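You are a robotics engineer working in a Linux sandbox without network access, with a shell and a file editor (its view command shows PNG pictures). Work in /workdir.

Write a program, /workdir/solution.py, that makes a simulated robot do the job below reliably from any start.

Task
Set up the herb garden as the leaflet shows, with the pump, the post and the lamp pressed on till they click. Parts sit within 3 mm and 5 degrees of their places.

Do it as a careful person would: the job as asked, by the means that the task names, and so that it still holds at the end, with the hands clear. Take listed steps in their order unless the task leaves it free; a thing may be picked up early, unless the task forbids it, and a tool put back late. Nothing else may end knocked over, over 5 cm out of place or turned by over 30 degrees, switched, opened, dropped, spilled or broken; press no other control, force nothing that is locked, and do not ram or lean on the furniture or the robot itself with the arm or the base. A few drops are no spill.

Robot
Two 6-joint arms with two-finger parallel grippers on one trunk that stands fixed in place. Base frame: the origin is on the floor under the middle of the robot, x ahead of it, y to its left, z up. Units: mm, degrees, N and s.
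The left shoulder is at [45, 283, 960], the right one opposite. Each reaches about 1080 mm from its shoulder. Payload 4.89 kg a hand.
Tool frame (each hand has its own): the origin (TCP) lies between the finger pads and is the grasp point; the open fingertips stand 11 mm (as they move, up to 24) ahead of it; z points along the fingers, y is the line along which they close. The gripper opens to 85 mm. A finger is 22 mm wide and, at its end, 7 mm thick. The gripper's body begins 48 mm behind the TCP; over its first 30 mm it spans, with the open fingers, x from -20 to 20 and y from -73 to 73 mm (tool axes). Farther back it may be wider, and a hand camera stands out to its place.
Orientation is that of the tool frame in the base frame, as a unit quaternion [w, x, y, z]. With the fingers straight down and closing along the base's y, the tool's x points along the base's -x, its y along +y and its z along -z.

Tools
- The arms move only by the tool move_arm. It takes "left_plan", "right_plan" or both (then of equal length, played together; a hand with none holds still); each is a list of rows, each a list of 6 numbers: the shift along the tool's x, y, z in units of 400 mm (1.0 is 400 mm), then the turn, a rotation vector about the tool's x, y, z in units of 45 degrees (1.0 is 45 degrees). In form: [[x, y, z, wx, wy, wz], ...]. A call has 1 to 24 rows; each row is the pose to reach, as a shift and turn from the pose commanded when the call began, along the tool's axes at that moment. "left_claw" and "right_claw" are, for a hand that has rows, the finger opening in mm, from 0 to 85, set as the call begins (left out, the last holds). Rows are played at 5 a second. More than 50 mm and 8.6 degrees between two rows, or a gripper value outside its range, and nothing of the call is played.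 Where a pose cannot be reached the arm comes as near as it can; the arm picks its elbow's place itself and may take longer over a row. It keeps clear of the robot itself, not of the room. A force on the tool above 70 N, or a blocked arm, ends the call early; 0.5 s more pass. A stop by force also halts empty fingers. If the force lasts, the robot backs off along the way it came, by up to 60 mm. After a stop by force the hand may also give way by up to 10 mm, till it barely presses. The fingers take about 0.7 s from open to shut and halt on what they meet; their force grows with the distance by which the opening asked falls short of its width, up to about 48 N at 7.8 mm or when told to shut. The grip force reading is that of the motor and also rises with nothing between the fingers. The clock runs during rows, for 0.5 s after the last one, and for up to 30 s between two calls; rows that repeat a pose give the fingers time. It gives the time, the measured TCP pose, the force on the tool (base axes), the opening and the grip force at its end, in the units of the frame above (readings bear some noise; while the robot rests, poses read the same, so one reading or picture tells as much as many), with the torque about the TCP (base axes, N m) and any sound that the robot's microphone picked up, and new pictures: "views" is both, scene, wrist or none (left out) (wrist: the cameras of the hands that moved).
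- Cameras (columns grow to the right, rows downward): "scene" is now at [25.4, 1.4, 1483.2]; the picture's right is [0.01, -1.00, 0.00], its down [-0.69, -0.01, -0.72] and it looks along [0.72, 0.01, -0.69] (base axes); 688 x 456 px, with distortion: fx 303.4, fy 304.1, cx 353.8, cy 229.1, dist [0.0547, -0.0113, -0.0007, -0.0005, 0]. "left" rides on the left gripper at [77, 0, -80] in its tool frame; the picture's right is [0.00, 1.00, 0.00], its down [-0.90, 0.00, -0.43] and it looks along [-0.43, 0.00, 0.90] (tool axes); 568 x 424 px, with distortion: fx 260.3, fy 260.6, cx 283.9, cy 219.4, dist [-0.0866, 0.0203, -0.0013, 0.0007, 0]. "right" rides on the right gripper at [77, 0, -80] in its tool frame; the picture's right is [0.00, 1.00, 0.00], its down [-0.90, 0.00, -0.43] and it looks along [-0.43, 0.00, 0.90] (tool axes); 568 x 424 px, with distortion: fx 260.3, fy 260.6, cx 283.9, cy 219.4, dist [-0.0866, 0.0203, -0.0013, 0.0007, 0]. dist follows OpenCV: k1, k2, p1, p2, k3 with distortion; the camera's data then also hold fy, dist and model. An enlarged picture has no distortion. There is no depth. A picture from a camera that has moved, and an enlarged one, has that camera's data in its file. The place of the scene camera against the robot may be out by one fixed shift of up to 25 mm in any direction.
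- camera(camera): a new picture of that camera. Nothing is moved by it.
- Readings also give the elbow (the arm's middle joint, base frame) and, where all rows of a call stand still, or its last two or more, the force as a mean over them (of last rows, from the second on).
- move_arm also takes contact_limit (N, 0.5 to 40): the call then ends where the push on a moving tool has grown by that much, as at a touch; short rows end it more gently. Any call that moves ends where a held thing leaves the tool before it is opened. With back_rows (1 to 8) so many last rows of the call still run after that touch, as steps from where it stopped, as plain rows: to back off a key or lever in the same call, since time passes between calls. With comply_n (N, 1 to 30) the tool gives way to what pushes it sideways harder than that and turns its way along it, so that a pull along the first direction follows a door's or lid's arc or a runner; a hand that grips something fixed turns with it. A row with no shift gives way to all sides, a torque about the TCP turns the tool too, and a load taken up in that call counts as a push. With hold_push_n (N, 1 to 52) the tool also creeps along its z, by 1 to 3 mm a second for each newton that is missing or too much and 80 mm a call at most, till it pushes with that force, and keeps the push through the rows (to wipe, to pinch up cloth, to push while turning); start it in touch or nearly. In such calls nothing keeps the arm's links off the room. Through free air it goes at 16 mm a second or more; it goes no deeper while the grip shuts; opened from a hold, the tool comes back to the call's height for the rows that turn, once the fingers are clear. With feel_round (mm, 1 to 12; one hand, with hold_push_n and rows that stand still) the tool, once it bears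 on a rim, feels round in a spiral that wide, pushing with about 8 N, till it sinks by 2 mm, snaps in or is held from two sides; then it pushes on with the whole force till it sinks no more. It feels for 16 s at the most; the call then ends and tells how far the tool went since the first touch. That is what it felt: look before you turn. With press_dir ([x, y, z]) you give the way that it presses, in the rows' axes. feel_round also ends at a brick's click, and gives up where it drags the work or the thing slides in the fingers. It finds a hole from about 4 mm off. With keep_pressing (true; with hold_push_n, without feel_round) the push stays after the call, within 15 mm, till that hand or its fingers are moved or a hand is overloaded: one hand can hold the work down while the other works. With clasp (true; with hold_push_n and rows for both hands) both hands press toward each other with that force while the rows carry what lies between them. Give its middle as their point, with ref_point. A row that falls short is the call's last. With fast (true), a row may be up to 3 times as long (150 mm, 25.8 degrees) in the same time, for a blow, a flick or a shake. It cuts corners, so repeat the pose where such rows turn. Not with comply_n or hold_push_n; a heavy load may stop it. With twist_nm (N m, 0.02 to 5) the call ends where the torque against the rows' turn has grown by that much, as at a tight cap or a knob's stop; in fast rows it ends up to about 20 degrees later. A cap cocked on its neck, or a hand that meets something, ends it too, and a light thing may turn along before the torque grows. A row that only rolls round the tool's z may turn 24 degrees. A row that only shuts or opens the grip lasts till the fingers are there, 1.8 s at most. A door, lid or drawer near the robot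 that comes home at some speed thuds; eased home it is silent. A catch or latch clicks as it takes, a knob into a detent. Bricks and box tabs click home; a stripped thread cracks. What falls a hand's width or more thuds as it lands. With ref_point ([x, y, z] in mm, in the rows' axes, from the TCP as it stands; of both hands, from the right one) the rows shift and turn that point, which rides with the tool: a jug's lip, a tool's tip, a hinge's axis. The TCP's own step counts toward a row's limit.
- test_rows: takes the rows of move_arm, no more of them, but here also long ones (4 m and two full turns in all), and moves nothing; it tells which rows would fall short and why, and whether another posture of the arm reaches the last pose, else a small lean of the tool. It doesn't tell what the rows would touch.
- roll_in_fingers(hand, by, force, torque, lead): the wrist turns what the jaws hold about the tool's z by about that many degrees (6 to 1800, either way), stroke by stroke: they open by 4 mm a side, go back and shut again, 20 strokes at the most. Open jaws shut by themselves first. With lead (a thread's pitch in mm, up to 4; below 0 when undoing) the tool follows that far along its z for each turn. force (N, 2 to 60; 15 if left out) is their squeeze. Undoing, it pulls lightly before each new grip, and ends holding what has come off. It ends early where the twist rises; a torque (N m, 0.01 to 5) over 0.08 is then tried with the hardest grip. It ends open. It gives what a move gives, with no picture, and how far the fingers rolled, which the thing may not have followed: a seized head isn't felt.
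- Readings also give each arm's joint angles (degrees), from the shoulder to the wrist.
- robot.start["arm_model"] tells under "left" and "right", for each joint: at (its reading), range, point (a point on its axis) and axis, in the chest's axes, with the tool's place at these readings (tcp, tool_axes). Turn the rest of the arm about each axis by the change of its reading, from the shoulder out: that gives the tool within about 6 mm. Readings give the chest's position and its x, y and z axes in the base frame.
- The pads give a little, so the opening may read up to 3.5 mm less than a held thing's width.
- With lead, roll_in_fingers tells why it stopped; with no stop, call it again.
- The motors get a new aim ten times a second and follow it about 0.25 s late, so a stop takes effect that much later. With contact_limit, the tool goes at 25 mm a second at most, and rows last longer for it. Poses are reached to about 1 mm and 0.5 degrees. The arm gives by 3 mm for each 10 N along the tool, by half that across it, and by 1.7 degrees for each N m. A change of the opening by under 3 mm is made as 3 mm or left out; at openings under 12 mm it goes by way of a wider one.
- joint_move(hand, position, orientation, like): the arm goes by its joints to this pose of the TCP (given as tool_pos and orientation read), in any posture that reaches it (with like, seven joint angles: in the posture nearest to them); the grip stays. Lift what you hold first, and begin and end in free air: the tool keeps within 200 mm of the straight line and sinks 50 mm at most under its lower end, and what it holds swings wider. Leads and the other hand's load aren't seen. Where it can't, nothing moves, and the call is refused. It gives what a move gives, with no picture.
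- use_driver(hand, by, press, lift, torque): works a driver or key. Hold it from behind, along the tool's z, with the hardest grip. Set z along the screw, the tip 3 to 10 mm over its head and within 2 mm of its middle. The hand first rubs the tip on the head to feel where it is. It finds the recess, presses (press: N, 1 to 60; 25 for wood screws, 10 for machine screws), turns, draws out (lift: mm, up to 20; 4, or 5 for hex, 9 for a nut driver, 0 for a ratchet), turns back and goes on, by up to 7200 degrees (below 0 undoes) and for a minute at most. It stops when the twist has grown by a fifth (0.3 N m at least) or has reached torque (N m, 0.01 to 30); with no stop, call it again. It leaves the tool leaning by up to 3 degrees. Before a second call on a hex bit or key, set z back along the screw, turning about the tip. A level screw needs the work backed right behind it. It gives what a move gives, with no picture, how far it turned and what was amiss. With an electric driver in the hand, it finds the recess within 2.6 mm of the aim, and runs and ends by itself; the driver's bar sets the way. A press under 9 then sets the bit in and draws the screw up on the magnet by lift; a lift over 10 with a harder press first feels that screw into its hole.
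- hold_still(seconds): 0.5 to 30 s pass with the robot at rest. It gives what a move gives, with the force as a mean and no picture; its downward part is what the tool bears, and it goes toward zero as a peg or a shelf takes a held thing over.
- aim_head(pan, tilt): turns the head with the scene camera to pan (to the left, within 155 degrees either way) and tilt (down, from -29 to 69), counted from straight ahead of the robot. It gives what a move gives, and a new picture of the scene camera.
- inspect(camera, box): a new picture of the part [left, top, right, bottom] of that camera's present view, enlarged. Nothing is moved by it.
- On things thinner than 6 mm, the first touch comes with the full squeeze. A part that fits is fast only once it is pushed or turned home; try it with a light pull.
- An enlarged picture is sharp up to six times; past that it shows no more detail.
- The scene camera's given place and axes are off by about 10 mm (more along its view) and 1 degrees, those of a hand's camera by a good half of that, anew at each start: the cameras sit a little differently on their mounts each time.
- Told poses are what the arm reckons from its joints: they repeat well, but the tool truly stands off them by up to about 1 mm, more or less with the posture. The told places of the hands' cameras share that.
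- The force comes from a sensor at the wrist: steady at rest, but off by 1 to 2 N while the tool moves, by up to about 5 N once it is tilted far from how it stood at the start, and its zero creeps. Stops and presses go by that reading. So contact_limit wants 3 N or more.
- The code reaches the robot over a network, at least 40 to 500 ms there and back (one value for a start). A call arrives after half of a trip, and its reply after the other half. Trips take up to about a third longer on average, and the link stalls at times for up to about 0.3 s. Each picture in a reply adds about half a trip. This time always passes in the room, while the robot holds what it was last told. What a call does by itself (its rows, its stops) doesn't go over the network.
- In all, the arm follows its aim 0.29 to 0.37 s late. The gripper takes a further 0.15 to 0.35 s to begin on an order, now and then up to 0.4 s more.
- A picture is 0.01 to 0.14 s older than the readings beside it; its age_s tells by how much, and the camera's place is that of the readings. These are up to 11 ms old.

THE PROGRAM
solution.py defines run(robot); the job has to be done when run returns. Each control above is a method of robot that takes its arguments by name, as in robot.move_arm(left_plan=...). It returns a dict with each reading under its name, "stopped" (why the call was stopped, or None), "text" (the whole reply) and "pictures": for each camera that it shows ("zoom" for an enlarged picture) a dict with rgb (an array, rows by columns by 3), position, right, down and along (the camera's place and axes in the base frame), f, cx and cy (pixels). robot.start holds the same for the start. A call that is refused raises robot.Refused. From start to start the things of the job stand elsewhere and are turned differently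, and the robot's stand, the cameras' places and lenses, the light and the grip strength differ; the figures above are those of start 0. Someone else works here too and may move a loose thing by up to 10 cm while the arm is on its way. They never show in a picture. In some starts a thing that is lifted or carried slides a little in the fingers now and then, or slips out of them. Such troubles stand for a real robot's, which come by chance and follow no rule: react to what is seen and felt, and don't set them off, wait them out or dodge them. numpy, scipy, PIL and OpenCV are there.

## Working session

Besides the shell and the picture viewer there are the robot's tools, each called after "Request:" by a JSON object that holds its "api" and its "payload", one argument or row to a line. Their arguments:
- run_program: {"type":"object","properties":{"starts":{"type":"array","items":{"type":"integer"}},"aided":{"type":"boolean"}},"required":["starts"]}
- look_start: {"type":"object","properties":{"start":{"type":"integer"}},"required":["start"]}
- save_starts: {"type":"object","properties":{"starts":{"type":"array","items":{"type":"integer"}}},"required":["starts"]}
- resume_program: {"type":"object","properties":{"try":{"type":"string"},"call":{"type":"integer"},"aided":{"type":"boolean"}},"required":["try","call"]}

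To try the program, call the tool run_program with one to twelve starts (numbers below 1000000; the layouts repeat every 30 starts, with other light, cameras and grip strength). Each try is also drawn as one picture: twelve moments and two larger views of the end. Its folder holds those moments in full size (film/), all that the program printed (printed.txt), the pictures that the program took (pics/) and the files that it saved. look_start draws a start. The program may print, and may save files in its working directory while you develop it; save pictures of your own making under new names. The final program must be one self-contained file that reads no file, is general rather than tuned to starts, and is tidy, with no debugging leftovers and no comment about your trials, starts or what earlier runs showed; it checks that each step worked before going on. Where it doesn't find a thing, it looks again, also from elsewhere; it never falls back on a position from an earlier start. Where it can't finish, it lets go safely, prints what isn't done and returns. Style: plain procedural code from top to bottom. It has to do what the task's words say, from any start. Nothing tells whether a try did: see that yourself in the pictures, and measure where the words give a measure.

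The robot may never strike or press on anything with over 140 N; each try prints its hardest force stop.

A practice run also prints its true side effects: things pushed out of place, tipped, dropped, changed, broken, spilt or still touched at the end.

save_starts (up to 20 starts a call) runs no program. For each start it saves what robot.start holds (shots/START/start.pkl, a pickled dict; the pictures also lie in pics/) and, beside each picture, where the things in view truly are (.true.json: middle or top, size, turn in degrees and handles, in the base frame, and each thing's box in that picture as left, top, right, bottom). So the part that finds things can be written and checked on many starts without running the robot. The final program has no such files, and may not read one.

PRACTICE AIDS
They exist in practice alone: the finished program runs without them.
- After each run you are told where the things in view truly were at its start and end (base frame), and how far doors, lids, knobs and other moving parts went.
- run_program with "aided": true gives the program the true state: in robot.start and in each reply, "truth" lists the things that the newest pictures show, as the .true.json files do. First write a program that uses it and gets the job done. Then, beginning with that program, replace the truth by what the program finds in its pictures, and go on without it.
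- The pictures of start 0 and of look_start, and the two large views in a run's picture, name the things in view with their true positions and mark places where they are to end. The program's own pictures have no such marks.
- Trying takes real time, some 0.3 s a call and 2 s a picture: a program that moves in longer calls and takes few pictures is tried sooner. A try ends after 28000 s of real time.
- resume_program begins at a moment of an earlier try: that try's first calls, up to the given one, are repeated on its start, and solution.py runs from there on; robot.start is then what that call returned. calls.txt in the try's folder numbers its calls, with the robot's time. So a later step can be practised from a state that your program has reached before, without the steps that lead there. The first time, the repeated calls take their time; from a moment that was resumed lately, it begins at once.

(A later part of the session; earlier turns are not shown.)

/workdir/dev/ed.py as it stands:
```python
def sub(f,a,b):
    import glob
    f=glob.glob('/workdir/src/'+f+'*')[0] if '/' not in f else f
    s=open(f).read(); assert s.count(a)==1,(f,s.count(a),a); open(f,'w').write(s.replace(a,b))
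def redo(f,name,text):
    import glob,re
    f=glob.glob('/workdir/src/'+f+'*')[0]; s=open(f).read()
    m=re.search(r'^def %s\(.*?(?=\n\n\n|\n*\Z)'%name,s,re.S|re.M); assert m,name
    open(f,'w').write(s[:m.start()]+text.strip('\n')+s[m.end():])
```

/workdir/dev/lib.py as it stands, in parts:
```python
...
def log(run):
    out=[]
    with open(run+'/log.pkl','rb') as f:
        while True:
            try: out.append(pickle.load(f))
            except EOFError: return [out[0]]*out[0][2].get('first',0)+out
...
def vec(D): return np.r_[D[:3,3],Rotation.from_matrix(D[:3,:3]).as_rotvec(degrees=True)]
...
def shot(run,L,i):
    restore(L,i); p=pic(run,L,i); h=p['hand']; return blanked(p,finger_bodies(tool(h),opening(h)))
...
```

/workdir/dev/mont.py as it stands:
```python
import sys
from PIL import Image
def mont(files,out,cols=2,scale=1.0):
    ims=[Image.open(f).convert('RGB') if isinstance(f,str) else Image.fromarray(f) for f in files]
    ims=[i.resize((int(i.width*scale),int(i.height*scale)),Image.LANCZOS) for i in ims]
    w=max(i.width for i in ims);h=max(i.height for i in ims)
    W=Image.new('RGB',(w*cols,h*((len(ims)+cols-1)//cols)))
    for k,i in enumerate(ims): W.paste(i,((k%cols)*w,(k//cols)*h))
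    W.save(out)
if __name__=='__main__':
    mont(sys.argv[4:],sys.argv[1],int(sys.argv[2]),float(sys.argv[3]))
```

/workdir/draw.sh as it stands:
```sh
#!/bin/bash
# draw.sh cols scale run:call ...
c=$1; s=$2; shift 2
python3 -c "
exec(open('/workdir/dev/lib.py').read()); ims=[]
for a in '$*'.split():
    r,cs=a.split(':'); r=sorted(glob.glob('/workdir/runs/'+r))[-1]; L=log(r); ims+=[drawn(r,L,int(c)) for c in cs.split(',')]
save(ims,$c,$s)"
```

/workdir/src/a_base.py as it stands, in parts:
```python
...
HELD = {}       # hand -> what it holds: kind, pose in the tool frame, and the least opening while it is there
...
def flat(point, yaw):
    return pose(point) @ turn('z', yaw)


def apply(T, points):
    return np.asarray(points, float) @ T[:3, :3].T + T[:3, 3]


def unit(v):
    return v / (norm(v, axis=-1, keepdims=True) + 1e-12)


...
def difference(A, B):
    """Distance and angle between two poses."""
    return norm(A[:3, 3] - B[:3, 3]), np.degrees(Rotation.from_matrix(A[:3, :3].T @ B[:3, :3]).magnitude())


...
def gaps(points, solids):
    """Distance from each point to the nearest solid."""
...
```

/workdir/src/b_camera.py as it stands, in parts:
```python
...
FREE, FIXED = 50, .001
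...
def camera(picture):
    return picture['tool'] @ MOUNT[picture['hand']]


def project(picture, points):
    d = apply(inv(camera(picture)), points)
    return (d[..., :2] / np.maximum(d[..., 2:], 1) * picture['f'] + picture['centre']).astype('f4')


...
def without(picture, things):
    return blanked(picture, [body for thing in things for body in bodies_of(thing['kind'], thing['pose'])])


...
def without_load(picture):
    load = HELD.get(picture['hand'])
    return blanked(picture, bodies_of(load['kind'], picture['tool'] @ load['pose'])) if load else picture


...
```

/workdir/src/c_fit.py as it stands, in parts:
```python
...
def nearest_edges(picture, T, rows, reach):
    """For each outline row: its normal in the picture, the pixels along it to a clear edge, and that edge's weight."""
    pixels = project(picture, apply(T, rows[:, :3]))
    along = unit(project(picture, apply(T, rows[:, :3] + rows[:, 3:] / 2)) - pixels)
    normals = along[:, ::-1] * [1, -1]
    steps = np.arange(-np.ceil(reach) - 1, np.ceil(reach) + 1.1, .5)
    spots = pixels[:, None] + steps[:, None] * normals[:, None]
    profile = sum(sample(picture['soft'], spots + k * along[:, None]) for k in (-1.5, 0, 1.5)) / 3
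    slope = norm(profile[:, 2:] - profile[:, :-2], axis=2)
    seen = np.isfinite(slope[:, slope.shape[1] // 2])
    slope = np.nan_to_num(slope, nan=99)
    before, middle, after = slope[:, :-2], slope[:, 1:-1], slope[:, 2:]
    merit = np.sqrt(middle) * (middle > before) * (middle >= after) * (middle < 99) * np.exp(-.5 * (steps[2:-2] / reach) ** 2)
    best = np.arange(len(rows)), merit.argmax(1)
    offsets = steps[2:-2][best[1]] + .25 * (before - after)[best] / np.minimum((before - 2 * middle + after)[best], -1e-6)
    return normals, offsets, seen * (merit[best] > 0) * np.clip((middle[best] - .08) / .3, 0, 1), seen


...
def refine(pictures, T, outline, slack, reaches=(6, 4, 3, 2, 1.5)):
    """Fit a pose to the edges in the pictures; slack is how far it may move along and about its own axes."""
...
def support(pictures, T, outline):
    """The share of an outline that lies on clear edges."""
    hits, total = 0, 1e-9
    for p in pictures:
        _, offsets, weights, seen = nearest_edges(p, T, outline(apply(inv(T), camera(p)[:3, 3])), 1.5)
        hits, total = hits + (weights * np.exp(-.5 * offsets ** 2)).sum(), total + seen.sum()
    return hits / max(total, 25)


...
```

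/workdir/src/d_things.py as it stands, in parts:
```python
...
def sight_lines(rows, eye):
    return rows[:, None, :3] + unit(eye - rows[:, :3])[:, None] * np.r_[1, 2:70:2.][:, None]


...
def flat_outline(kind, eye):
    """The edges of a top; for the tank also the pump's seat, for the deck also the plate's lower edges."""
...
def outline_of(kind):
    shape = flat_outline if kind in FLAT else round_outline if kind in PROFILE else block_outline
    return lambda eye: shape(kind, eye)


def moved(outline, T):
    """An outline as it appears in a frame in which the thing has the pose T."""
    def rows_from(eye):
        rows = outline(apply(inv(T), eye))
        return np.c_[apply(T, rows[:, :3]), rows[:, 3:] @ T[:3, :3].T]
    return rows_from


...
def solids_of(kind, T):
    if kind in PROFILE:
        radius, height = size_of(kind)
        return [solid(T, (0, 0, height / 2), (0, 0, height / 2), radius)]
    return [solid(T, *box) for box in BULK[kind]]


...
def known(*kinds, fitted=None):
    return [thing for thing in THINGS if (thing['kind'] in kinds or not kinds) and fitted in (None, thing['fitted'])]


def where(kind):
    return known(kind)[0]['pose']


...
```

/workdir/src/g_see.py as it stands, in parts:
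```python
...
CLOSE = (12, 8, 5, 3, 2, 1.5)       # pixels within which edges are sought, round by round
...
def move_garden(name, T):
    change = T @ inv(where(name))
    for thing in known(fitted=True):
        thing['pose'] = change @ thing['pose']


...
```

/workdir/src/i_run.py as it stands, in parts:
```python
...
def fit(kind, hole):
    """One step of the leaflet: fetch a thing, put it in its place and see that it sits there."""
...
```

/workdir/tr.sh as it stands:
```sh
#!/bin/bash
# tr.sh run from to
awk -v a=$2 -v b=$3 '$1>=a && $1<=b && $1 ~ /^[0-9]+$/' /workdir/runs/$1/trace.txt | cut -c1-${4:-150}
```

```bash
cd /workdir; grep -n "^ *[0-9]* *[0-9]* fit " runs/026_start34/trace.txt | tail -8; ./tr.sh 026_start34 330 480 140
```

```text
164:217  475 fit plug [85 24]
178:232  509 fit plug [-42.50 -26]
192:246  542 fit plug [42.50 -26]
206:263  584 fit dome [-85 24]
223:279  614 fit dome [0 24]
236:290  638 fit dome [85 24]
249:301  663 fit dome [-42.50 -26]
415:557 1110 fit dome [42.50 -26]
331  709    =fit_load 0.57 dome<0.4 0.0 30.0 y-179.9 t179.6>
331  709    =fit_garden True [<778.7 5.9 830.4 y-179.1 t0.1> 0.88]
332  710   =line_up <820.9 32.7 860.4 y-164.0 t179.5> 
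333  712   =lower 7.88 <820.9 32.8 868.3 y-164.0 t179.3> F[1.  1.9 1. ] w39.2 g19
335  715   =lower 9.28 <823.2 34.2 869.7 y-164.0 t179.7> F[0.  1.6 1.8] w39.6 g25
337  718   =lower 14.68 <821.2 35.9 875.1 y-164.0 t179.1> F[0.6 1.6 1.7] w39.6 g25
339  720   =lower 7.38 <818.1 34.0 867.8 y-164.0 t179.6> F[-0.5  2.   1.5] w39.6 g25
341  724   =lower 8.48 <818.8 31.8 868.9 y-164.0 t179.2> F[0.  1.4 1. ] w39.6 g25
343  727   =lower 8.68 <820.6 29.6 869.1 y-164.0 t179.6> F[0.1 1.8 2.7] w39.6 g24
345  730   =lower 9.98 <823.0 31.5 870.4 y-164.0 t179.3> F[-0.2  1.6  1.1] w39.6 g24
346  731  set_down right
350  746   =release <960.6 -419.5 732.8 y16.0 t0.3> <960.8 -419.4 817.7 y-163.9 t179.2> F[0.6 1.5 0.1] w49.7 g0
350  746  =choose [right dome<960.6 -419.5 732.8 y16.0 t0.3>] 
350  746  pick right dome<960.6 -419.5 732.8 y16.0 t0.3> <820.8 32.6 830.4 y-179.1 t0.1>
352  748   =fit_loose True dome<958.2 -418.9 732.4 y16.0 t0.3> s0.50 b0.60
354  754   =clasp True <957.8 -418.9 763.3 y166.1 t179.7> F[0.6 1.5 1.4] w36.7 g11
355  756  =pick True 
355  756  insert right dome [-42.50 -26]
358  762    =fit_load 0.51 dome<-4.0 -0.1 34.8 y150.1 t179.6>
358  762    =fit_garden True [<780.2 5.7 830.5 y-179.0 t0.1> 0.92]
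359  763   =line_up <818.5 31.3 865.4 y-163.9 t179.7> 
360  765   =lower 6.71 <818.1 31.7 872.1 y-164.3 t179.7> F[-0.3  2.   1.7] w36.7 g11
363  767    =fit_load 0.58 dome<-4.0 -0.1 34.8 y150.1 t179.6>
363  767    =fit_garden True [<781.1 5.5 830.7 y-179.0 t0.1> 0.91]
364  769   =line_up <819.5 31.2 865.5 y-163.9 t179.7> 
365  770   =lower 14.97 <820.2 31.1 880.5 y-163.7 t179.5> F[0.3 2.2 0.7] w36.7 g11
367  772   =lower 14.37 <821.0 32.0 879.9 y-164.2 t179.3> F[0.3 0.9 0.9] w36.7 g11
369  775   =lower 5.27 <818.9 33.2 870.8 y-163.7 t179.4> F[0.2 1.5 1.6] w36.7 g12
371  779   =lower 5.27 <818.0 33.0 870.8 y-164.0 t179.8> F[0.7 1.4 1.2] w36.7 g11
373  782   =lower 6.17 <817.8 30.6 871.7 y-163.6 t179.4> F[0.3 1.4 1.9] w36.7 g11
375  785   =lower 6.87 <818.7 29.0 872.4 y-163.9 t179.6> F[-0.1  2.3  1.5] w36.7 g11
377  788   =lower 13.37 <821.9 29.6 878.9 y-163.9 t179.4> F[0.2 1.7 0.5] w36.7 g11
380  791    =fit_load 0.63 dome<-3.9 -0.1 34.8 y150.1 t179.6>
380  791    =fit_garden True [<782.1 5.4 830.4 y-179.0 t0.1> 0.92]
381  792   =line_up <820.5 31.1 865.3 y-163.9 t179.7> 
382  793   =lower 11.32 <820.1 31.2 876.6 y-163.9 t179.7> F[0.7 1.4 0. ] w36.7 g11
384  796   =lower 12.82 <823.4 32.5 878.1 y-163.9 t179.3> F[0.9 1.6 0.9] w36.7 g10
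386  799   =lower 9.22 <820.7 34.5 874.5 y-163.9 t179.7> F[0.7 1.9 0.4] w36.7 g11
388  802   =lower 2.42 <817.6 32.8 867.7 y-163.9 t179.2> F[ 0.5  1.4 -0.1] w38.3 g18
389  805  =release <821.0 33.6 832.8 y46.0 t0.6> <818.2 32.2 923.4 y-163.9 t179.3> F[0.7 1.3 0.7] w50.0 g0
394  814  =sits None s0.40 [ 1.3 -0.9  0.1  0.1  0.1 -0. ]
394  814  search right dome [821.1  33.7 850.3]
394  814   seen_near right dome [821.1  33.7 850.3]
400  824    =list_parts None [dome<773.9 -556.9 765.8 y180.0 t179.9> dome<859.2 71.9 750.1 y73.9 t90.1>]
400  824   =seen_near True 
400  824  =choose [right dome<773.9 -556.9 765.8 y180.0 t179.9>] 
400  824  pick right dome<773.9 -556.9 765.8 y180.0 t179.9> <824.1 32.2 830.4 y-179.0 t0.1>
406  840   =fit_loose True dome<773.9 -555.7 765.3 y180.0 t179.8> s0.68 b0.62
409  847   =fit_loose True dome<773.8 -555.7 765.1 y180.0 t179.8> s0.64 b0.66
411  853   =clasp True <767.9 -549.1 772.7 y135.0 t155.3> F[0.2 0.  2.1] w37.6 g11
412  855  =pick True 
412  855  hand_over right <824.1 32.2 830.4 y-179.0 t0.1>
413  855   =fit_load 0.71 dome<-7.3 0.0 11.3 y-47.6 t24.5>
413  855   =meeting [<709.7 105.8 992.7 y156.6 t73.9> <-0.0 0.0 30.7 y120.0 t180.0> 39.55] 
422  881   =clasp True <721.4 131.4 1003.1 y-43.6 t106.4> F[-1.6  2.  -1.2] w38.0 g13
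424  885  =hand_over left 
424  885  insert left dome [-42.50 -26]
427  893    =fit_load 0.60 dome<-0.9 0.0 30.8 y120.3 t179.9>
427  893    =fit_garden True [<793.3 5.3 830.4 y-179.1 t0.1> 0.58]
429  895    =fit_load 0.54 dome<-0.9 0.0 30.8 y120.3 t179.9>
429  895    =fit_garden True [<802.0 5.5 830.6 y-179.0 t0.1> 0.69]
431  896    =fit_load 0.56 dome<-0.9 0.0 30.8 y120.3 t179.9>
431  896    =fit_garden True [<801.2 5.6 830.6 y-178.9 t0.1> 0.68]
432  897   =line_up <842.6 31.8 861.4 y-133.6 t179.8> 
433  898   =lower 30.31 <843.4 31.8 891.7 y-133.7 t179.8> F[-1.2  1.   4.5] w37.3 g11
436  901    =fit_load 0.42 dome<-4.2 0.0 29.1 y120.3 t179.9>
436  901    =fit_garden True [<799.5 5.7 830.5 y-178.9 t0.1> 0.76]
437  902   =line_up <838.5 29.6 859.6 y-133.6 t179.8> 
438  903   =lower 26.34 <839.2 29.9 885.9 y-133.5 t179.8> F[1.4 1.5 3.3] w37.3 g10
440  906   =lower 25.64 <839.4 30.6 885.2 y-133.5 t179.5> F[0.6 1.2 4.3] w37.3 g10
442  908   =lower 25.64 <838.8 30.1 885.2 y-133.9 t179.5> F[1.2 1.  3.6] w37.3 g10
444  911   =lower 25.54 <838.0 31.1 885.1 y-133.5 t179.5> F[2.2 0.9 3.4] w37.3 g10
446  914   =lower 25.54 <837.4 30.1 885.1 y-133.9 t179.6> F[3.  2.8 2.7] w37.3 g9
448  916   =lower 25.14 <837.7 29.7 884.7 y-133.8 t179.8> F[2.1 4.9 3.6] w37.3 g10
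450  919   =lower 24.84 <838.8 28.2 884.4 y-133.6 t179.5> F[1.1 5.7 5.7] w37.3 g11
454  922    =fit_load 0.52 dome<-2.4 0.0 27.5 y120.3 t179.9>
454  922    =fit_garden True [<800.2 4.6 830.5 y-179.2 t0.1> 0.72]
455  924   =line_up <840.6 29.5 858.0 y-133.9 t179.8> 
456  924   =lower 26.69 <840.8 30.2 884.7 y-133.7 t179.5> F[0.3 1.  4. ] w37.3 g10
458  927   =lower 25.19 <842.6 31.3 883.2 y-134.1 t179.7> F[0.2 1.4 4. ] w37.3 g10
460  930   =lower 25.39 <842.3 31.8 883.4 y-133.6 t179.5> F[2.3 0.3 3.3] w37.3 g10
462  932   =lower 25.49 <839.4 32.2 883.5 y-134.1 t179.5> F[4.8 1.2 3.4] w36.7 g10
464  935   =lower 25.19 <838.6 30.0 883.2 y-134.4 t179.9> F[1.9 1.5 4. ] w37.3 g10
466  938   =lower 24.99 <840.6 29.1 883.0 y-134.1 t179.7> F[1.8 3.6 5. ] w37.3 g10
468  940   =lower 24.89 <843.6 27.7 882.9 y-133.9 t179.5> F[0.4 2.7 4.7] w37.3 g10
469  941  set_down left
472  955   =release <682.9 481.7 727.6 y106.0 t0.7> <680.4 480.5 808.5 y-133.7 t178.8> F[ 0.8  0.4 -0.9] w49.7 g0
472  955  =choose [left dome<682.9 481.7 727.6 y106.0 t0.7>] 
472  955  pick left dome<682.9 481.7 727.6 y106.0 t0.7> <842.3 31.2 830.5 y-179.2 t0.1>
474  957   =fit_loose True dome<682.1 479.5 727.7 y106.0 t0.6> s0.64 b0.79
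476  963   =clasp True <682.6 479.5 759.1 y-163.9 t179.3> F[ 0.8  0.  -0.8] w36.4 g12
477  966  =pick True 
477  966  insert left dome [-42.50 -26]
480  972    =fit_load 0.63 dome<0.8 0.0 31.4 y90.1 t180.0>
480  972    =fit_garden True [<800.2 4.2 830.5 y-179.1 t0.1> 0.94]
```

```bash
cd /workdir; ./tr.sh 026_start34 263 331 140; python3 - <<'E'
exec(open('/workdir/dev/lib.py').read())
L=log('runs/026_start34')
print([i for i,(n,k,d) in enumerate(L) if n=='inspect' and 262<i<400])
E
```

```text
263  584  =tamp True <724.6 30.6 908.3 y-149.0 t179.5> F[0.7 1.6 0.2] w0.0 g37
263  584 fit dome [-85 24]
263  584  =choose [right dome<746.6 -411.1 748.0 y0.0 t0.1>] 
263  584  pick right dome<746.6 -411.1 748.0 y0.0 t0.1> <853.7 -17.3 830.9 y-179.1 t0.1>
265  589   =fit_loose True dome<746.4 -410.8 748.1 y0.0 t0.1> s0.68 b0.72
267  595   =clasp True <751.7 -411.6 779.9 y165.0 t168.1> F[0.4 1.3 4.1] w36.7 g10
268  597  =pick True 
268  597  insert right dome [-85 24]
270  602    =fit_load 0.48 dome<-1.4 0.0 32.2 y164.7 t167.9>
270  602    =fit_garden True [<768.4 6.1 830.6 y-179.2 t0.1> 0.99]
271  603   =line_up <855.2 -21.7 862.5 y105.8 t168.0> 
272  605   =lower 6.39 <855.5 -21.5 868.9 y105.8 t167.9> F[0.9 1.3 0.7] w38.9 g19
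275  608    =fit_load 0.44 dome<-1.4 0.0 32.2 y164.7 t167.9>
275  608    =fit_garden True [<768.3 6.2 830.6 y-179.1 t0.1> 0.99]
276  609   =line_up <855.1 -21.6 862.6 y105.9 t168.0> 
277  611   =lower -1.48 <855.1 -21.5 861.1 y105.7 t167.9> F[1.  0.8 1.5] w38.9 g20
278  614  =release <853.7 -16.3 829.3 y-59.3 t0.1> <854.7 -21.5 916.0 y106.2 t167.9> F[0.7 1.  1.1] w49.1 g0
279  614  =sits <853.5 -16.3 830.2 y-179.1 t0.1> s0.79 [ 0.1 -0.2 -0.6  0.1 -0.  -0. ]
279  614 fit dome [0 24]
279  614  =choose [right dome<792.9 -221.1 748.4 y0.0 t0.0>] 
279  614  pick right dome<792.9 -221.1 748.4 y0.0 t0.0> <768.7 -17.8 830.7 y-179.1 t0.1>
281  620   =fit_loose True dome<792.2 -221.3 748.3 y-0.0 t0.1> s0.69 b0.65
283  625   =clasp True <792.3 -221.9 779.6 y-134.8 t179.8> F[-0.2  0.6  1.4] w36.7 g10
284  627  =pick True 
284  627  insert right dome [0 24]
286  631    =fit_load 0.59 dome<-0.3 0.0 31.3 y-134.8 t179.8>
286  631    =fit_garden True [<768.1 4.8 830.6 y-179.2 t0.1> 0.91]
287  632   =line_up <768.2 -19.4 861.9 y-119.0 t179.8> 
288  635   =lower -1.83 <768.0 -19.1 860.1 y-119.1 t179.6> F[0.7 1.3 3.5] w38.9 g25
289  638  =release <768.3 -18.8 828.8 y15.7 t0.3> <767.8 -19.0 914.6 y-119.1 t179.6> F[0.5 1.1 0.7] w49.1 g0
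290  638  =sits <768.4 -18.6 830.3 y-179.2 t0.0> s0.65 [ 0.1 -0.5 -0.3 -0.  -0.  -0. ]
290  638 fit dome [85 24]
290  638  =choose [right dome<792.7 -275.6 748.6 y-0.0 t0.0>] 
290  638  pick right dome<792.7 -275.6 748.6 y-0.0 t0.0> <683.5 -20.4 830.5 y-179.2 t0.1>
292  643   =fit_loose True dome<792.1 -275.6 748.5 y-0.0 t0.0> s0.64 b0.69
294  649   =clasp True <792.5 -275.4 780.0 y179.8 t179.9> F[0.2 1.1 3.4] w37.6 g12
295  652  =pick True 
295  652  insert right dome [85 24]
297  656    =fit_load 0.57 dome<0.2 0.0 31.5 y179.8 t179.9>
297  656    =fit_garden True [<767.7 5.5 831.0 y-179.1 t0.1> 0.90]
298  658   =line_up <683.4 -19.8 862.4 y-164.3 t179.9> 
299  660   =lower -1.72 <683.3 -19.2 860.7 y-164.3 t179.7> F[0.  1.  1.6] w40.3 g29
300  663  =release <682.9 -19.2 829.2 y16.0 t0.2> <683.1 -19.5 915.9 y-164.3 t179.7> F[0.4 1.1 0.3] w49.1 g0
301  663  =sits <682.9 -19.5 830.4 y-179.1 t0.1> s0.64 [ 0.3 -0.4 -0.6  0.   0.1 -0. ]
301  663 fit dome [-42.50 -26]
301  663  =choose [right dome<670.1 -296.8 748.6 y0.0 t0.1>] 
301  663  pick right dome<670.1 -296.8 748.6 y0.0 t0.1> <809.8 32.1 831.1 y-179.1 t0.1>
303  667   =fit_loose True dome<670.1 -296.8 748.7 y-0.0 t0.1> s0.71 b0.71
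305  673   =clasp True <670.3 -296.5 778.7 y-179.9 t179.5> F[0.5 1.3 1.3] w37.3 g12
306  675  =pick True 
306  675  insert right dome [-42.50 -26]
309  681    =fit_load 0.63 dome<0.4 0.0 29.9 y-179.9 t179.6>
309  681    =fit_garden True [<774.2 5.8 830.4 y-179.1 t0.1> 0.84]
310  682   =line_up <816.4 32.6 860.4 y-164.0 t179.5> 
311  684   =lower 9.60 <816.7 32.5 870.0 y-163.7 t179.4> F[0.9 1.7 1.5] w37.3 g12
314  686    =fit_load 0.55 dome<0.4 0.0 29.9 y-179.9 t179.6>
314  686    =fit_garden True [<778.2 5.9 830.3 y-179.1 t0.1> 0.92]
315  687   =line_up <820.4 32.6 860.2 y-164.0 t179.5> 
316  689   =lower 9.06 <820.0 33.0 869.3 y-164.2 t179.4> F[0.3 1.2 0.9] w37.3 g12
318  692   =lower 9.96 <822.2 33.7 870.2 y-163.7 t179.4> F[-0.6  1.8  1.7] w37.3 g12
320  695   =lower 8.76 <820.3 35.0 869.0 y-164.3 t179.5> F[0.2 1.6 1.9] w37.3 g12
322  698   =lower 8.66 <818.3 33.7 868.9 y-163.7 t179.5> F[-0.3  1.6  2. ] w37.3 g11
324  701   =lower 9.46 <818.4 31.5 869.7 y-164.3 t179.5> F[0.2 1.1 1.6] w37.3 g12
326  703   =lower 9.36 <820.2 30.4 869.6 y-163.7 t179.2> F[0.1 1.7 2.1] w37.3 g11
328  706   =lower 9.96 <821.6 31.2 870.2 y-164.3 t179.6> F[0.  1.5 1.5] w37.3 g12
331  709    =fit_load 0.57 dome<0.4 0.0 30.0 y-179.9 t179.6>
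331  709    =fit_garden True [<778.7 5.9 830.4 y-179.1 t0.1> 0.88]
[264, 269, 274, 278, 280, 285, 289, 291, 296, 300, 302, 308, 313, 330, 351, 357, 362, 379, 389, 391, 393, 395, 397, 399]
```

```bash
cd /workdir; ./draw.sh 3 .9 026_start34:296,300,302,308,313,330
```

```text
(no output)
```

View /workdir/v/a.png

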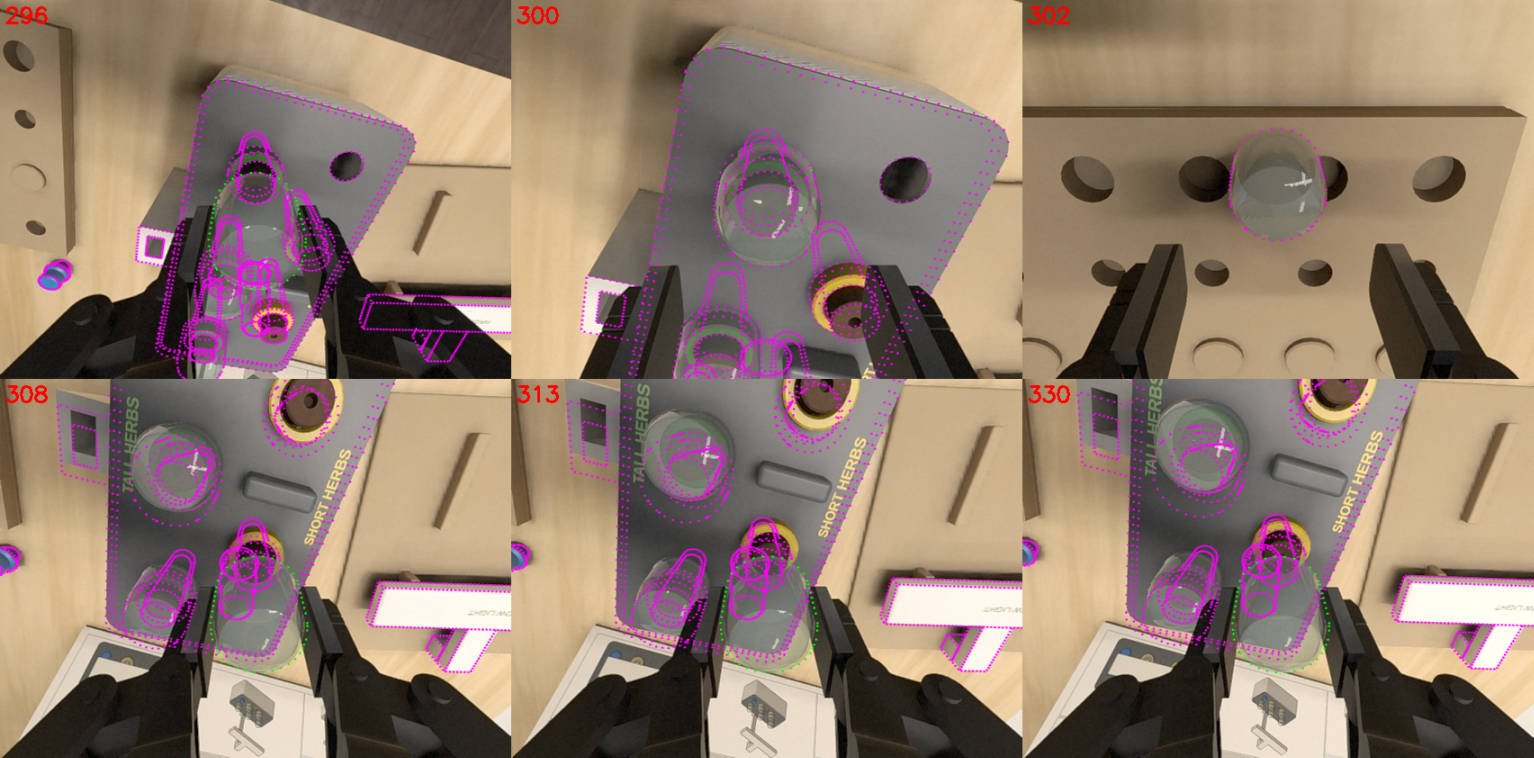

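```bash
cd /workdir; ./tr.sh 026_start40 385 420 150; grep -n -B6 "not to be seen" runs/026_start40/trace.txt | head -5; grep -n "fit_garden False" runs/026_start40/trace.txt; ./draw.sh 3 .9 026_start40:395,401,403,405
```

```text
385  931  =pick True 
385  931  insert right cap [103 -30]
387  934    =fit_load 0.81 cap<7.5 -0.1 41.7 y-163.7 t156.1>
387  934    =fit_garden True [<808.0 51.5 829.5 y2.2 t0.1> 0.89]
388  936   =line_up <902.5 22.4 858.7 y-162.9 t156.0> 
389  938   =lower 8.30 <902.6 22.1 867.0 y-163.1 t156.0> F[-0.9  0.5 -2.6] w24.8 g26
390  941  =release <912.2 25.2 825.9 y2.0 t0.1> <902.6 22.1 922.6 y-163.1 t156.0> F[-0.8  0.9 -1.3] w35.6 g0
393  948   =press None <910.5 25.3 870.5 y-163.2 t155.4> F[-2.9 -0.8 18.3] w0.0 g35
394  950  =tamp True <911.5 24.7 902.1 y-162.7 t156.7> F[-1.   0.4 -1.1] w0.0 g36
394  950 fit post None
394  950  =choose [right post<910.4 -230.7 736.1 y-90.0 t0.0>] 
394  950  pick right post<910.4 -230.7 736.1 y-90.0 t0.0> <805.3 130.7 791.9 y1.9 t0.1>
396  955   =fit_loose True post<910.5 -231.3 736.0 y-90.0 t0.3> s0.85 b0.82
398  961   =clasp True <909.4 -236.6 938.3 y90.0 t156.3> F[-1.5  0.6  0.5] w12.0 g45
399  964  =pick True 
399  964  insert right post None
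402  974    =fit_load 0.92 post<-100.4 1.4 174.3 y180.0 t147.4>
402  974    =fit_garden True [<808.6 51.8 829.4 y2.4 t0.1> 0.92]
404  977    =fit_load 1.01 post<-100.0 1.4 174.5 y180.0 t147.4>
404  977    =fit_garden True [<807.8 51.5 829.4 y2.3 t0.1> 0.84]
406  979    =fit_load 0.99 post<-100.2 1.7 174.4 y179.7 t147.4>
406  979    =fit_seat False [<807.5 50.8 826.1 y2.1 t0.1> 0.12]
407  982   =line_up <795.1 130.9 992.7 y1.6 t147.4> 
408  986   =lower inf <796.1 130.9 984.8 y1.3 t147.0> F[ 1.1  0.9 -0.7] w12.0 g45
409  989  set_down right
414 1012   =release <910.4 -231.7 747.3 y-89.8 t0.3> <909.7 -240.3 1003.5 y89.9 t147.7> F[-1.   1.   0.4] w22.0 g0
414 1012  =choose [right post<910.4 -231.7 747.3 y-89.8 t0.3>] 
414 1012  pick right post<910.4 -231.7 747.3 y-89.8 t0.3> <804.7 130.8 791.8 y2.1 t0.1>
416 1014   =fit_loose False post<910.4 -231.7 747.3 y-89.8 t0.3> s0.40 b0.82
416 1014  =pick False 
416 1014  search right post [ 909.7 -231.   917.3]
416 1014   seen_near right post [ 909.7 -231.   917.3]
69:113  286   =fit_garden False [<809.5 50.2 827.3 y3.2 t0.0> 0.30]
70:117  294   =fit_garden False [<807.6 51.2 826.7 y2.2 t0.0> 0.34]
71:121  301   =fit_garden False [<807.9 51.2 826.3 y2.4 t0.0> 0.40]
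77:132  325   =fit_garden False [<808.2 51.5 826.9 y2.4 t0.0> 0.34]
78:136  331   =fit_garden False [<808.4 50.9 827.9 y2.3 t0.0> 0.41]
79:140  336   =fit_garden False [<808.4 50.9 827.1 y2.5 t0.0> 0.44]
85:153  362   =fit_garden False [<808.2 51.2 827.3 y2.4 t0.0> 0.35]
86:158  369   =fit_garden False [<808.3 51.2 828.1 y2.2 t0.0> 0.42]
```

View /workdir/v/a.png

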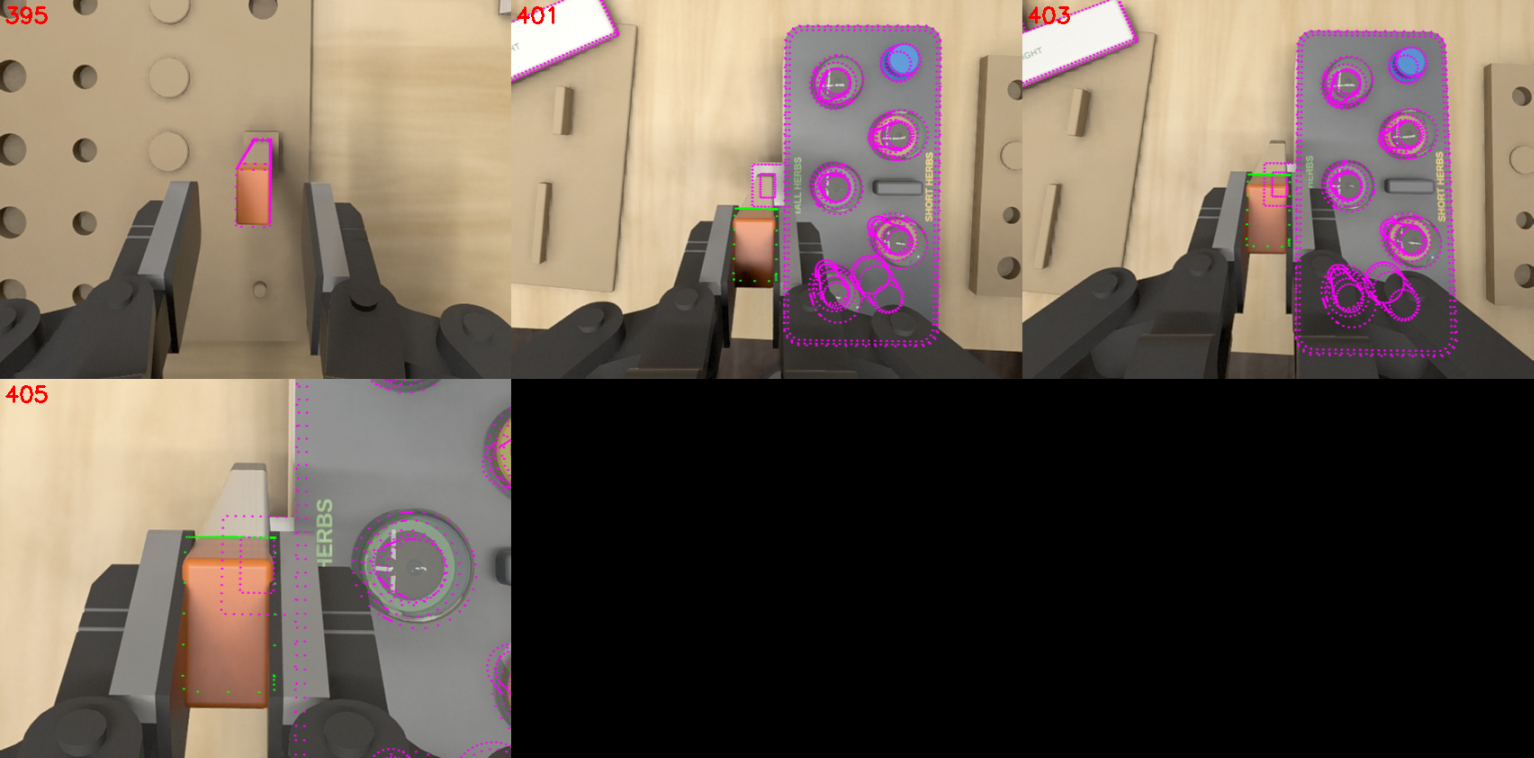

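```bash
cd /workdir; ./tr.sh 026_start40 92 145 150; ./draw.sh 3 .9 026_start40:104,106,112,114,116,120
```

```text
 92  224    =fit_load 0.84 deck<-24.9 -0.1 28.6 y-90.1 t179.8>
 92  224    =fit_seat True [<805.6 49.2 824.0 y2.4 t0.0> 0.89]
 93  226   =line_up <806.6 24.7 857.0 y-87.7 t179.8> 
 94  229   =lower 6.16 <806.6 23.9 863.2 y-87.7 t179.5> F[ 0.  -1.9 -1.7] w12.0 g44
 95  247   =press None <809.8 25.5 857.4 y-87.2 t179.8> F[-3.6  2.1  7.9] w12.0 g45
 96  249   =press None <809.9 25.5 857.3 y-87.7 t179.7> F[-1.5  0.3  4.3] w12.0 g44
 97  253  =release <809.0 50.5 828.8 y2.4 t0.1> <810.2 25.1 909.8 y-87.7 t179.9> F[-0.3  0.  -1. ] w22.4 g0
101  258  =sits None s0.86 [ 3.1  0.8  1.2 -0.1 -0.  -0.1]
101  258  search left deck [809.   50.5 828.8]
101  258   seen_near left deck [809.   50.5 828.8]
107  270   =seen_near True 
107  270  =choose [right deck<808.7 51.8 829.7 y2.2 t0.0>] 
107  270  measure_garden right
113  286   =fit_garden False [<809.5 50.2 827.3 y3.2 t0.0> 0.30]
117  294   =fit_garden False [<807.6 51.2 826.7 y2.2 t0.0> 0.34]
121  301   =fit_garden False [<807.9 51.2 826.3 y2.4 t0.0> 0.40]
121  301  search right deck [ 819.2  -96.4 1151.5]
121  301   seen_near right deck [ 819.2  -96.4 1151.5]
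127  314   =seen_near True 
127  314  =choose [right deck<808.1 51.8 828.9 y2.1 t0.2>] 
127  314  measure_garden right
132  325   =fit_garden False [<808.2 51.5 826.9 y2.4 t0.0> 0.34]
136  331   =fit_garden False [<808.4 50.9 827.9 y2.3 t0.0> 0.41]
140  336   =fit_garden False [<808.4 50.9 827.1 y2.5 t0.0> 0.44]
140  336  search right deck [ 704.5   74.  1167.5]
140  336   seen_near right deck [ 704.5   74.  1167.5]
```

View /workdir/v/a.png

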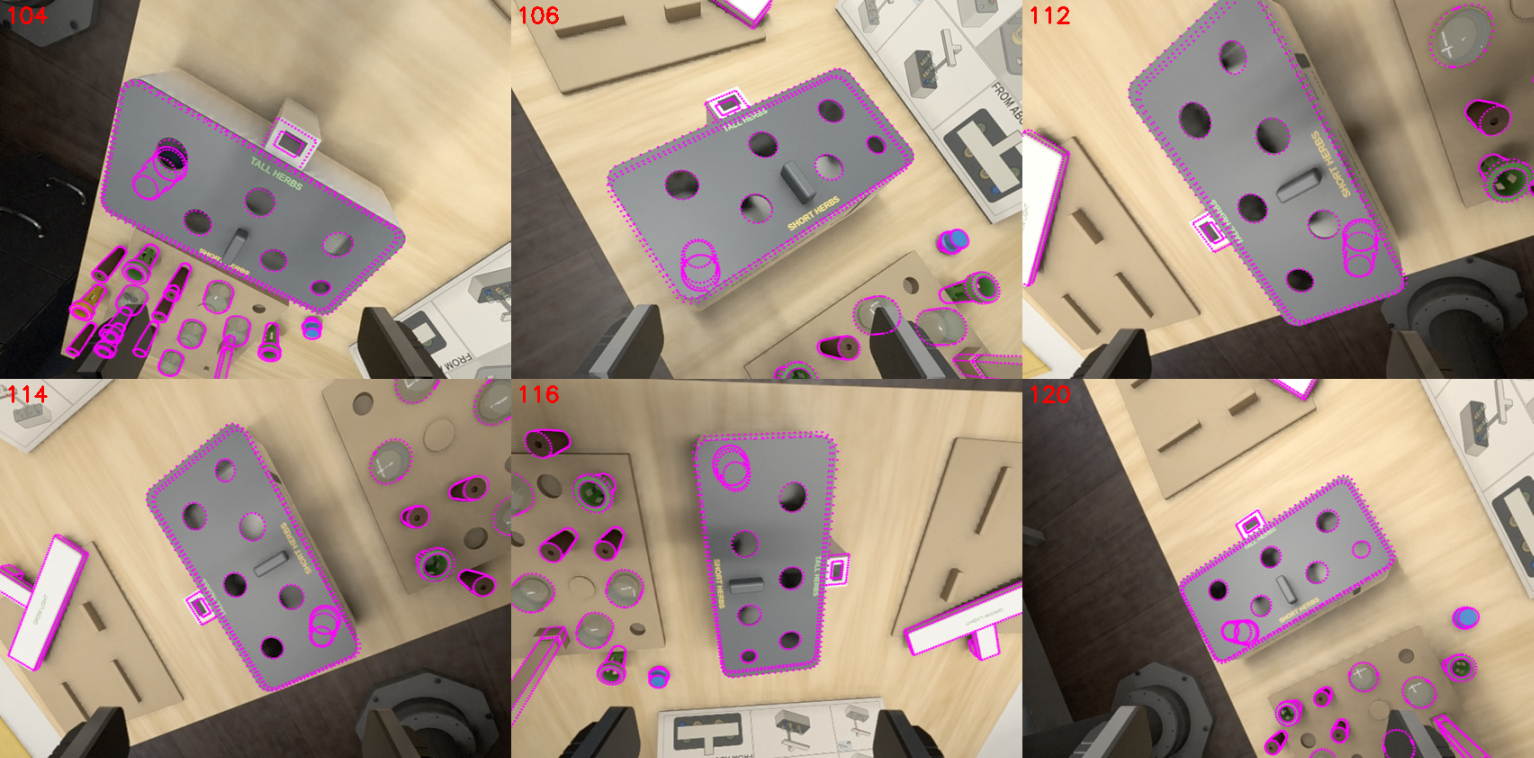

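```bash
cd /workdir; export OMP_NUM_THREADS=1; cp -r src /tmp/src_026; cat dev/ed.py; python3 - <<'E'
exec(open('/workdir/dev/ed.py').read())
sub('c',"""    along = unit(project(picture, apply(T, rows[:, :3] + rows[:, 3:] / 2)) - pixels)
""","""    along = unit(project(picture, apply(T, rows[:, :3] + rows[:, 3:] / 2)) - pixels)
    facing = norm(np.cross(rows[:, 3:], unit(apply(inv(T), camera(picture)[:3, 3]) - rows[:, :3])), axis=1)
""")
sub('c',"seen = np.isfinite(slope[:, slope.shape[1] // 2])","seen = facing * np.isfinite(slope[:, slope.shape[1] // 2])")
sub('c',"return hits / max(total, 25)","return hits / max(total, 20)")
redo('g','fit_garden','''def garden_outline(name):
    """The edges of the tank or the deck, with those of the baskets, plugs and cap that sit in it."""
    parts = [(t['kind'], inv(where(name)) @ t['pose']) for t in known('green', 'yellow', 'plug', 'cap', fitted=True)]
    solids = [box for part in parts for box in solids_of(*part)]

    def rows_from(eye):
        tops = [moved(outline_of(kind), T)(eye) for kind, T in parts]
        rows = np.vstack([flat_outline(name, eye)] + [top[top[:, 2] > 1] for top in tops])
        return rows[gaps(sight_lines(rows, eye)[:, :16], solids).min(1) > -.3]
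    return rows_from


def fit_garden(pictures):
    """Fit the garden's pose to pictures of it; tells whether it is clearly there."""
    name = 'deck' if known('deck', fitted=True) else 'tank'
    outline, old = garden_outline(name), where(name)
    clear = [without(p, known('post')) for p in pictures]
    fits = [refine(clear, old, outline, (slack, slack, 1, .1, .1, slack), CLOSE[k:]) for slack, k in ((1, 2), (FREE, 0))]
    score, T = max(((support(clear, T, outline) - .01 * sum(difference(T, old)), T) for T in fits), key=lambda fit: fit[0])
    if score > .45:
        move_garden(name, T)
        if known('post', fitted=True):
            where('post')[:] = refine(pictures, where('post'), outline_of('post'), (.5, .5, .5, .3, .3, .2), CLOSE[2:])
    return score > .45
''')
E
cat > dev/g1.py <<'E'
exec(open('/workdir/dev/lib.py').read())
import re
_sup=support; S=[]
def support(*a):
    S.append(_sup(*a)); return S[-1]
for run,hi in (('026_start34',316),('026_start40',408)):
    r='/workdir/runs/'+run; L=log(r); G=None; rng=np.random.default_rng(0)
    for l in open(r+'/trace.txt'):
        m=re.match(r' *(\d+) +\d+ +=fit_garden True \[<(.*)>',l)
        if not m or int(m[1])>hi: continue
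        i=int(m[1])-1; p=without_load(shot(r,L,i))
        if not known('deck',fitted=True) or not HELD: continue
        if G is None: G=where('deck').copy()
        out=[]; t0=time.time()
        for k in range(3):
            move_garden('deck',G@flat((*rng.normal(0,1.5*k,2),0),rng.normal(0,.4*k)))
            ok=fit_garden([p]); out.append(vec(inv(G)@where('deck'))[[0,1,2,5]] if ok else 'fail')
            if k==0: s=S[-2:]
        print(i,m[2][:17],HELD[p['hand']]['kind'],*out,np.array(s),'%.2f'%((time.time()-t0)/3))
E
python3 dev/g1.py
```

```text
def sub(f,a,b):
    import glob
    f=glob.glob('/workdir/src/'+f+'*')[0] if '/' not in f else f
    s=open(f).read(); assert s.count(a)==1,(f,s.count(a),a); open(f,'w').write(s.replace(a,b))
def redo(f,name,text):
    import glob,re
    f=glob.glob('/workdir/src/'+f+'*')[0]; s=open(f).read()
    m=re.search(r'^def %s\(.*?(?=\n\n\n|\n*\Z)'%name,s,re.S|re.M); assert m,name
    open(f,'w').write(s[:m.start()]+text.strip('\n')+s[m.end():])
110 768.5 6.1 830.6 y green [-0.07 -0.55  0.18  0.14] [-0.06 -0.56  0.19  0.13] [-0.08 -0.55  0.18  0.14] [0.89 0.89] 0.02
121 768.2 6.0 830.5 y green [ 0.17 -0.48 -0.03  0.22] [ 0.17 -0.48 -0.03  0.22] [ 0.17 -0.47 -0.03  0.22] [0.87 0.87] 0.03
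157 767.8 5.3 831.0 y green [0.67 0.28 0.59 0.15] [0.67 0.28 0.59 0.15] [0.67 0.28 0.59 0.15] [0.9  0.91] 0.04
169 768.1 5.4 830.7 y yellow [0.26 0.05 0.13 0.28] [0.26 0.06 0.14 0.28] [0.26 0.05 0.14 0.28] [0.84 0.85] 0.05
182 768.3 5.4 830.7 y yellow [0.2  0.06 0.31 0.17] [0.22 0.06 0.32 0.17] [0.22 0.06 0.32 0.17] [0.86 0.86] 0.07
194 767.6 5.6 830.5 y plug [0.89 0.14 0.05 0.57] [0.89 0.13 0.04 0.57] [0.89 0.14 0.04 0.57] [0.84 0.85] 0.08
209 768.2 5.5 830.8 y plug [0.28 0.15 0.28 0.15] [0.29 0.16 0.29 0.16] [0.29 0.16 0.3  0.16] [0.82 0.82] 0.09
224 767.7 5.4 830.8 y plug [0.61 0.15 0.3  0.12] [0.76 0.36 0.48 0.03] [0.61 0.15 0.31 0.12] [0.85 0.86] 0.11
238 768.1 5.3 830.5 y plug [ 0.74  0.24 -0.23  0.03] [ 0.6   0.22 -0.33  0.01] [ 0.8   0.25 -0.18  0.04] [0.77 0.77] 0.12
255 768.3 5.4 830.8 y plug [ 0.16  0.24 -0.23  0.05] [ 0.18  0.25 -0.22  0.05] [ 0.18  0.25 -0.22  0.04] [0.78 0.78] 0.13
269 768.4 6.1 830.6 y dome [ 0.2  -0.52 -0.42  0.21] [ 0.21 -0.53 -0.43  0.22] [ 0.21 -0.53 -0.42  0.22] [0.78 0.78] 0.14
274 768.3 6.2 830.6 y dome [ 0.35 -0.66 -0.16  0.23] [ 0.3  -0.69 -0.1   0.22] [ 0.35 -0.66 -0.17  0.23] [0.79 0.79] 0.14
285 768.1 4.8 830.6 y dome [0.43 0.8  0.11 0.15] [0.44 0.81 0.11 0.15] [0.43 0.8  0.11 0.15] [0.74 0.75] 0.14
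296 767.7 5.5 831.0 y dome [0.77 0.06 0.36 0.15] [0.88 0.09 0.44 0.15] [0.88 0.09 0.44 0.15] [0.82 0.82] 0.15
308 774.2 5.8 830.4 y dome [ 0.62 -0.08 -0.23  0.25] [ 0.66 -0.07 -0.21  0.27] [ 0.66 -0.07 -0.21  0.28] [0.66 0.66] 0.15
313 778.2 5.9 830.3 y dome [ 0.85  0.   -0.13  0.37] [ 0.84  0.   -0.13  0.37] [ 0.87  0.   -0.11  0.37] [0.66 0.66] 0.15
201 808.9 51.2 830.1  green [ 0.13  0.21 -0.09  0.  ] [ 0.14  0.22 -0.1   0.  ] [ 0.14  0.22 -0.1   0.01] [0.91 0.91] 0.02
213 809.0 50.8 830.1  green [ 0.36 -0.09 -0.19 -0.09] [ 0.36 -0.1  -0.19 -0.09] [ 0.36 -0.1  -0.18 -0.08] [0.87 0.87] 0.03
224 807.8 51.5 829.5  green [-0.56  0.59 -0.83 -0.22] [-0.63  0.65 -0.76 -0.26] [-0.62  0.64 -0.77 -0.26] [0.85 0.84] 0.04
235 808.5 51.0 829.7  yellow [-0.29  0.09 -0.1   0.07] [-0.29  0.09 -0.1   0.07] [-0.29  0.09 -0.1   0.07] [0.85 0.85] 0.05
246 808.6 51.5 829.9  yellow [ 0.14  0.6  -0.44 -0.03] [ 0.12  0.6  -0.47 -0.02] [ 0.13  0.6  -0.45 -0.03] [0.8  0.81] 0.07
257 808.0 50.8 830.0  plug [-0.47 -0.09  0.24 -0.02] [-0.6  -0.07  0.37 -0.01] [-0.6  -0.07  0.37 -0.02] [0.8 0.8] 0.09
271 808.9 50.9 829.7  plug [-0.29 -0.05 -0.31 -0.06] [-0.29 -0.05 -0.3  -0.06] [-0.29 -0.05 -0.31 -0.05] [0.82 0.83] 0.10
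285 808.6 51.3 830.1  plug [-0.13  0.37  0.04 -0.  ] [-0.13  0.37  0.04 -0.  ] [-0.12  0.37  0.04  0.  ] [0.74 0.74] 0.11
300 808.7 51.1 830.1  plug [-0.2   0.14 -0.48  0.04] [-0.2   0.14 -0.48  0.04] [-0.2   0.14 -0.47  0.04] [0.84 0.84] 0.12
314 808.9 51.7 830.1  plug [ 0.13  0.62 -0.18 -0.05] [ 0.04  0.64 -0.13 -0.06] [ 0.12  0.62 -0.17 -0.05] [0.8 0.8] 0.14
330 808.3 51.4 830.3  dome [-0.68  0.47 -0.16 -0.04] [-1.09  0.61  0.08 -0.04] [-0.39  0.29 -0.26 -0.07] [0.83 0.8 ] 0.15
342 808.6 50.9 829.9  dome [-0.46 -0.28 -0.5   0.16] [-0.47 -0.29 -0.48  0.16] [-0.49 -0.29 -0.44  0.16] [0.77 0.77] 0.15
353 808.3 51.6 830.1  dome [-0.32  0.55 -0.07  0.12] [-0.32  0.54 -0.08  0.12] [-0.32  0.54 -0.08  0.12] [0.63 0.63] 0.15
364 808.7 50.9 830.2  dome [-0.14 -0.14 -0.35  0.04] [-0.15 -0.14 -0.34  0.04] [-0.14 -0.14 -0.35  0.04] [0.8 0.8] 0.15
375 808.1 51.5 829.9  dome [-0.38  0.46 -0.67  0.19] [-0.39  0.46 -0.68  0.2 ] [-0.38  0.46 -0.67  0.19] [0.67 0.67] 0.15
386 808.0 51.5 829.5  cap [-1.23  0.58 -0.7  -0.16] [-1.25  1.53 -0.62 -0.65] [-1.22  0.55 -0.68 -0.15] [0.58 0.59] 0.15
401 808.6 51.8 829.4  post [-0.12  0.71 -0.96  0.36] [-0.12  0.58 -1.12  0.4 ] [-0.18  0.74 -0.89  0.34] [0.71 0.71] 0.17
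403 807.8 51.5 829.4  post [-1.    0.69 -0.73  0.39] [-0.85  0.53 -0.96  0.33] fail [0.69 0.69] 0.17
```

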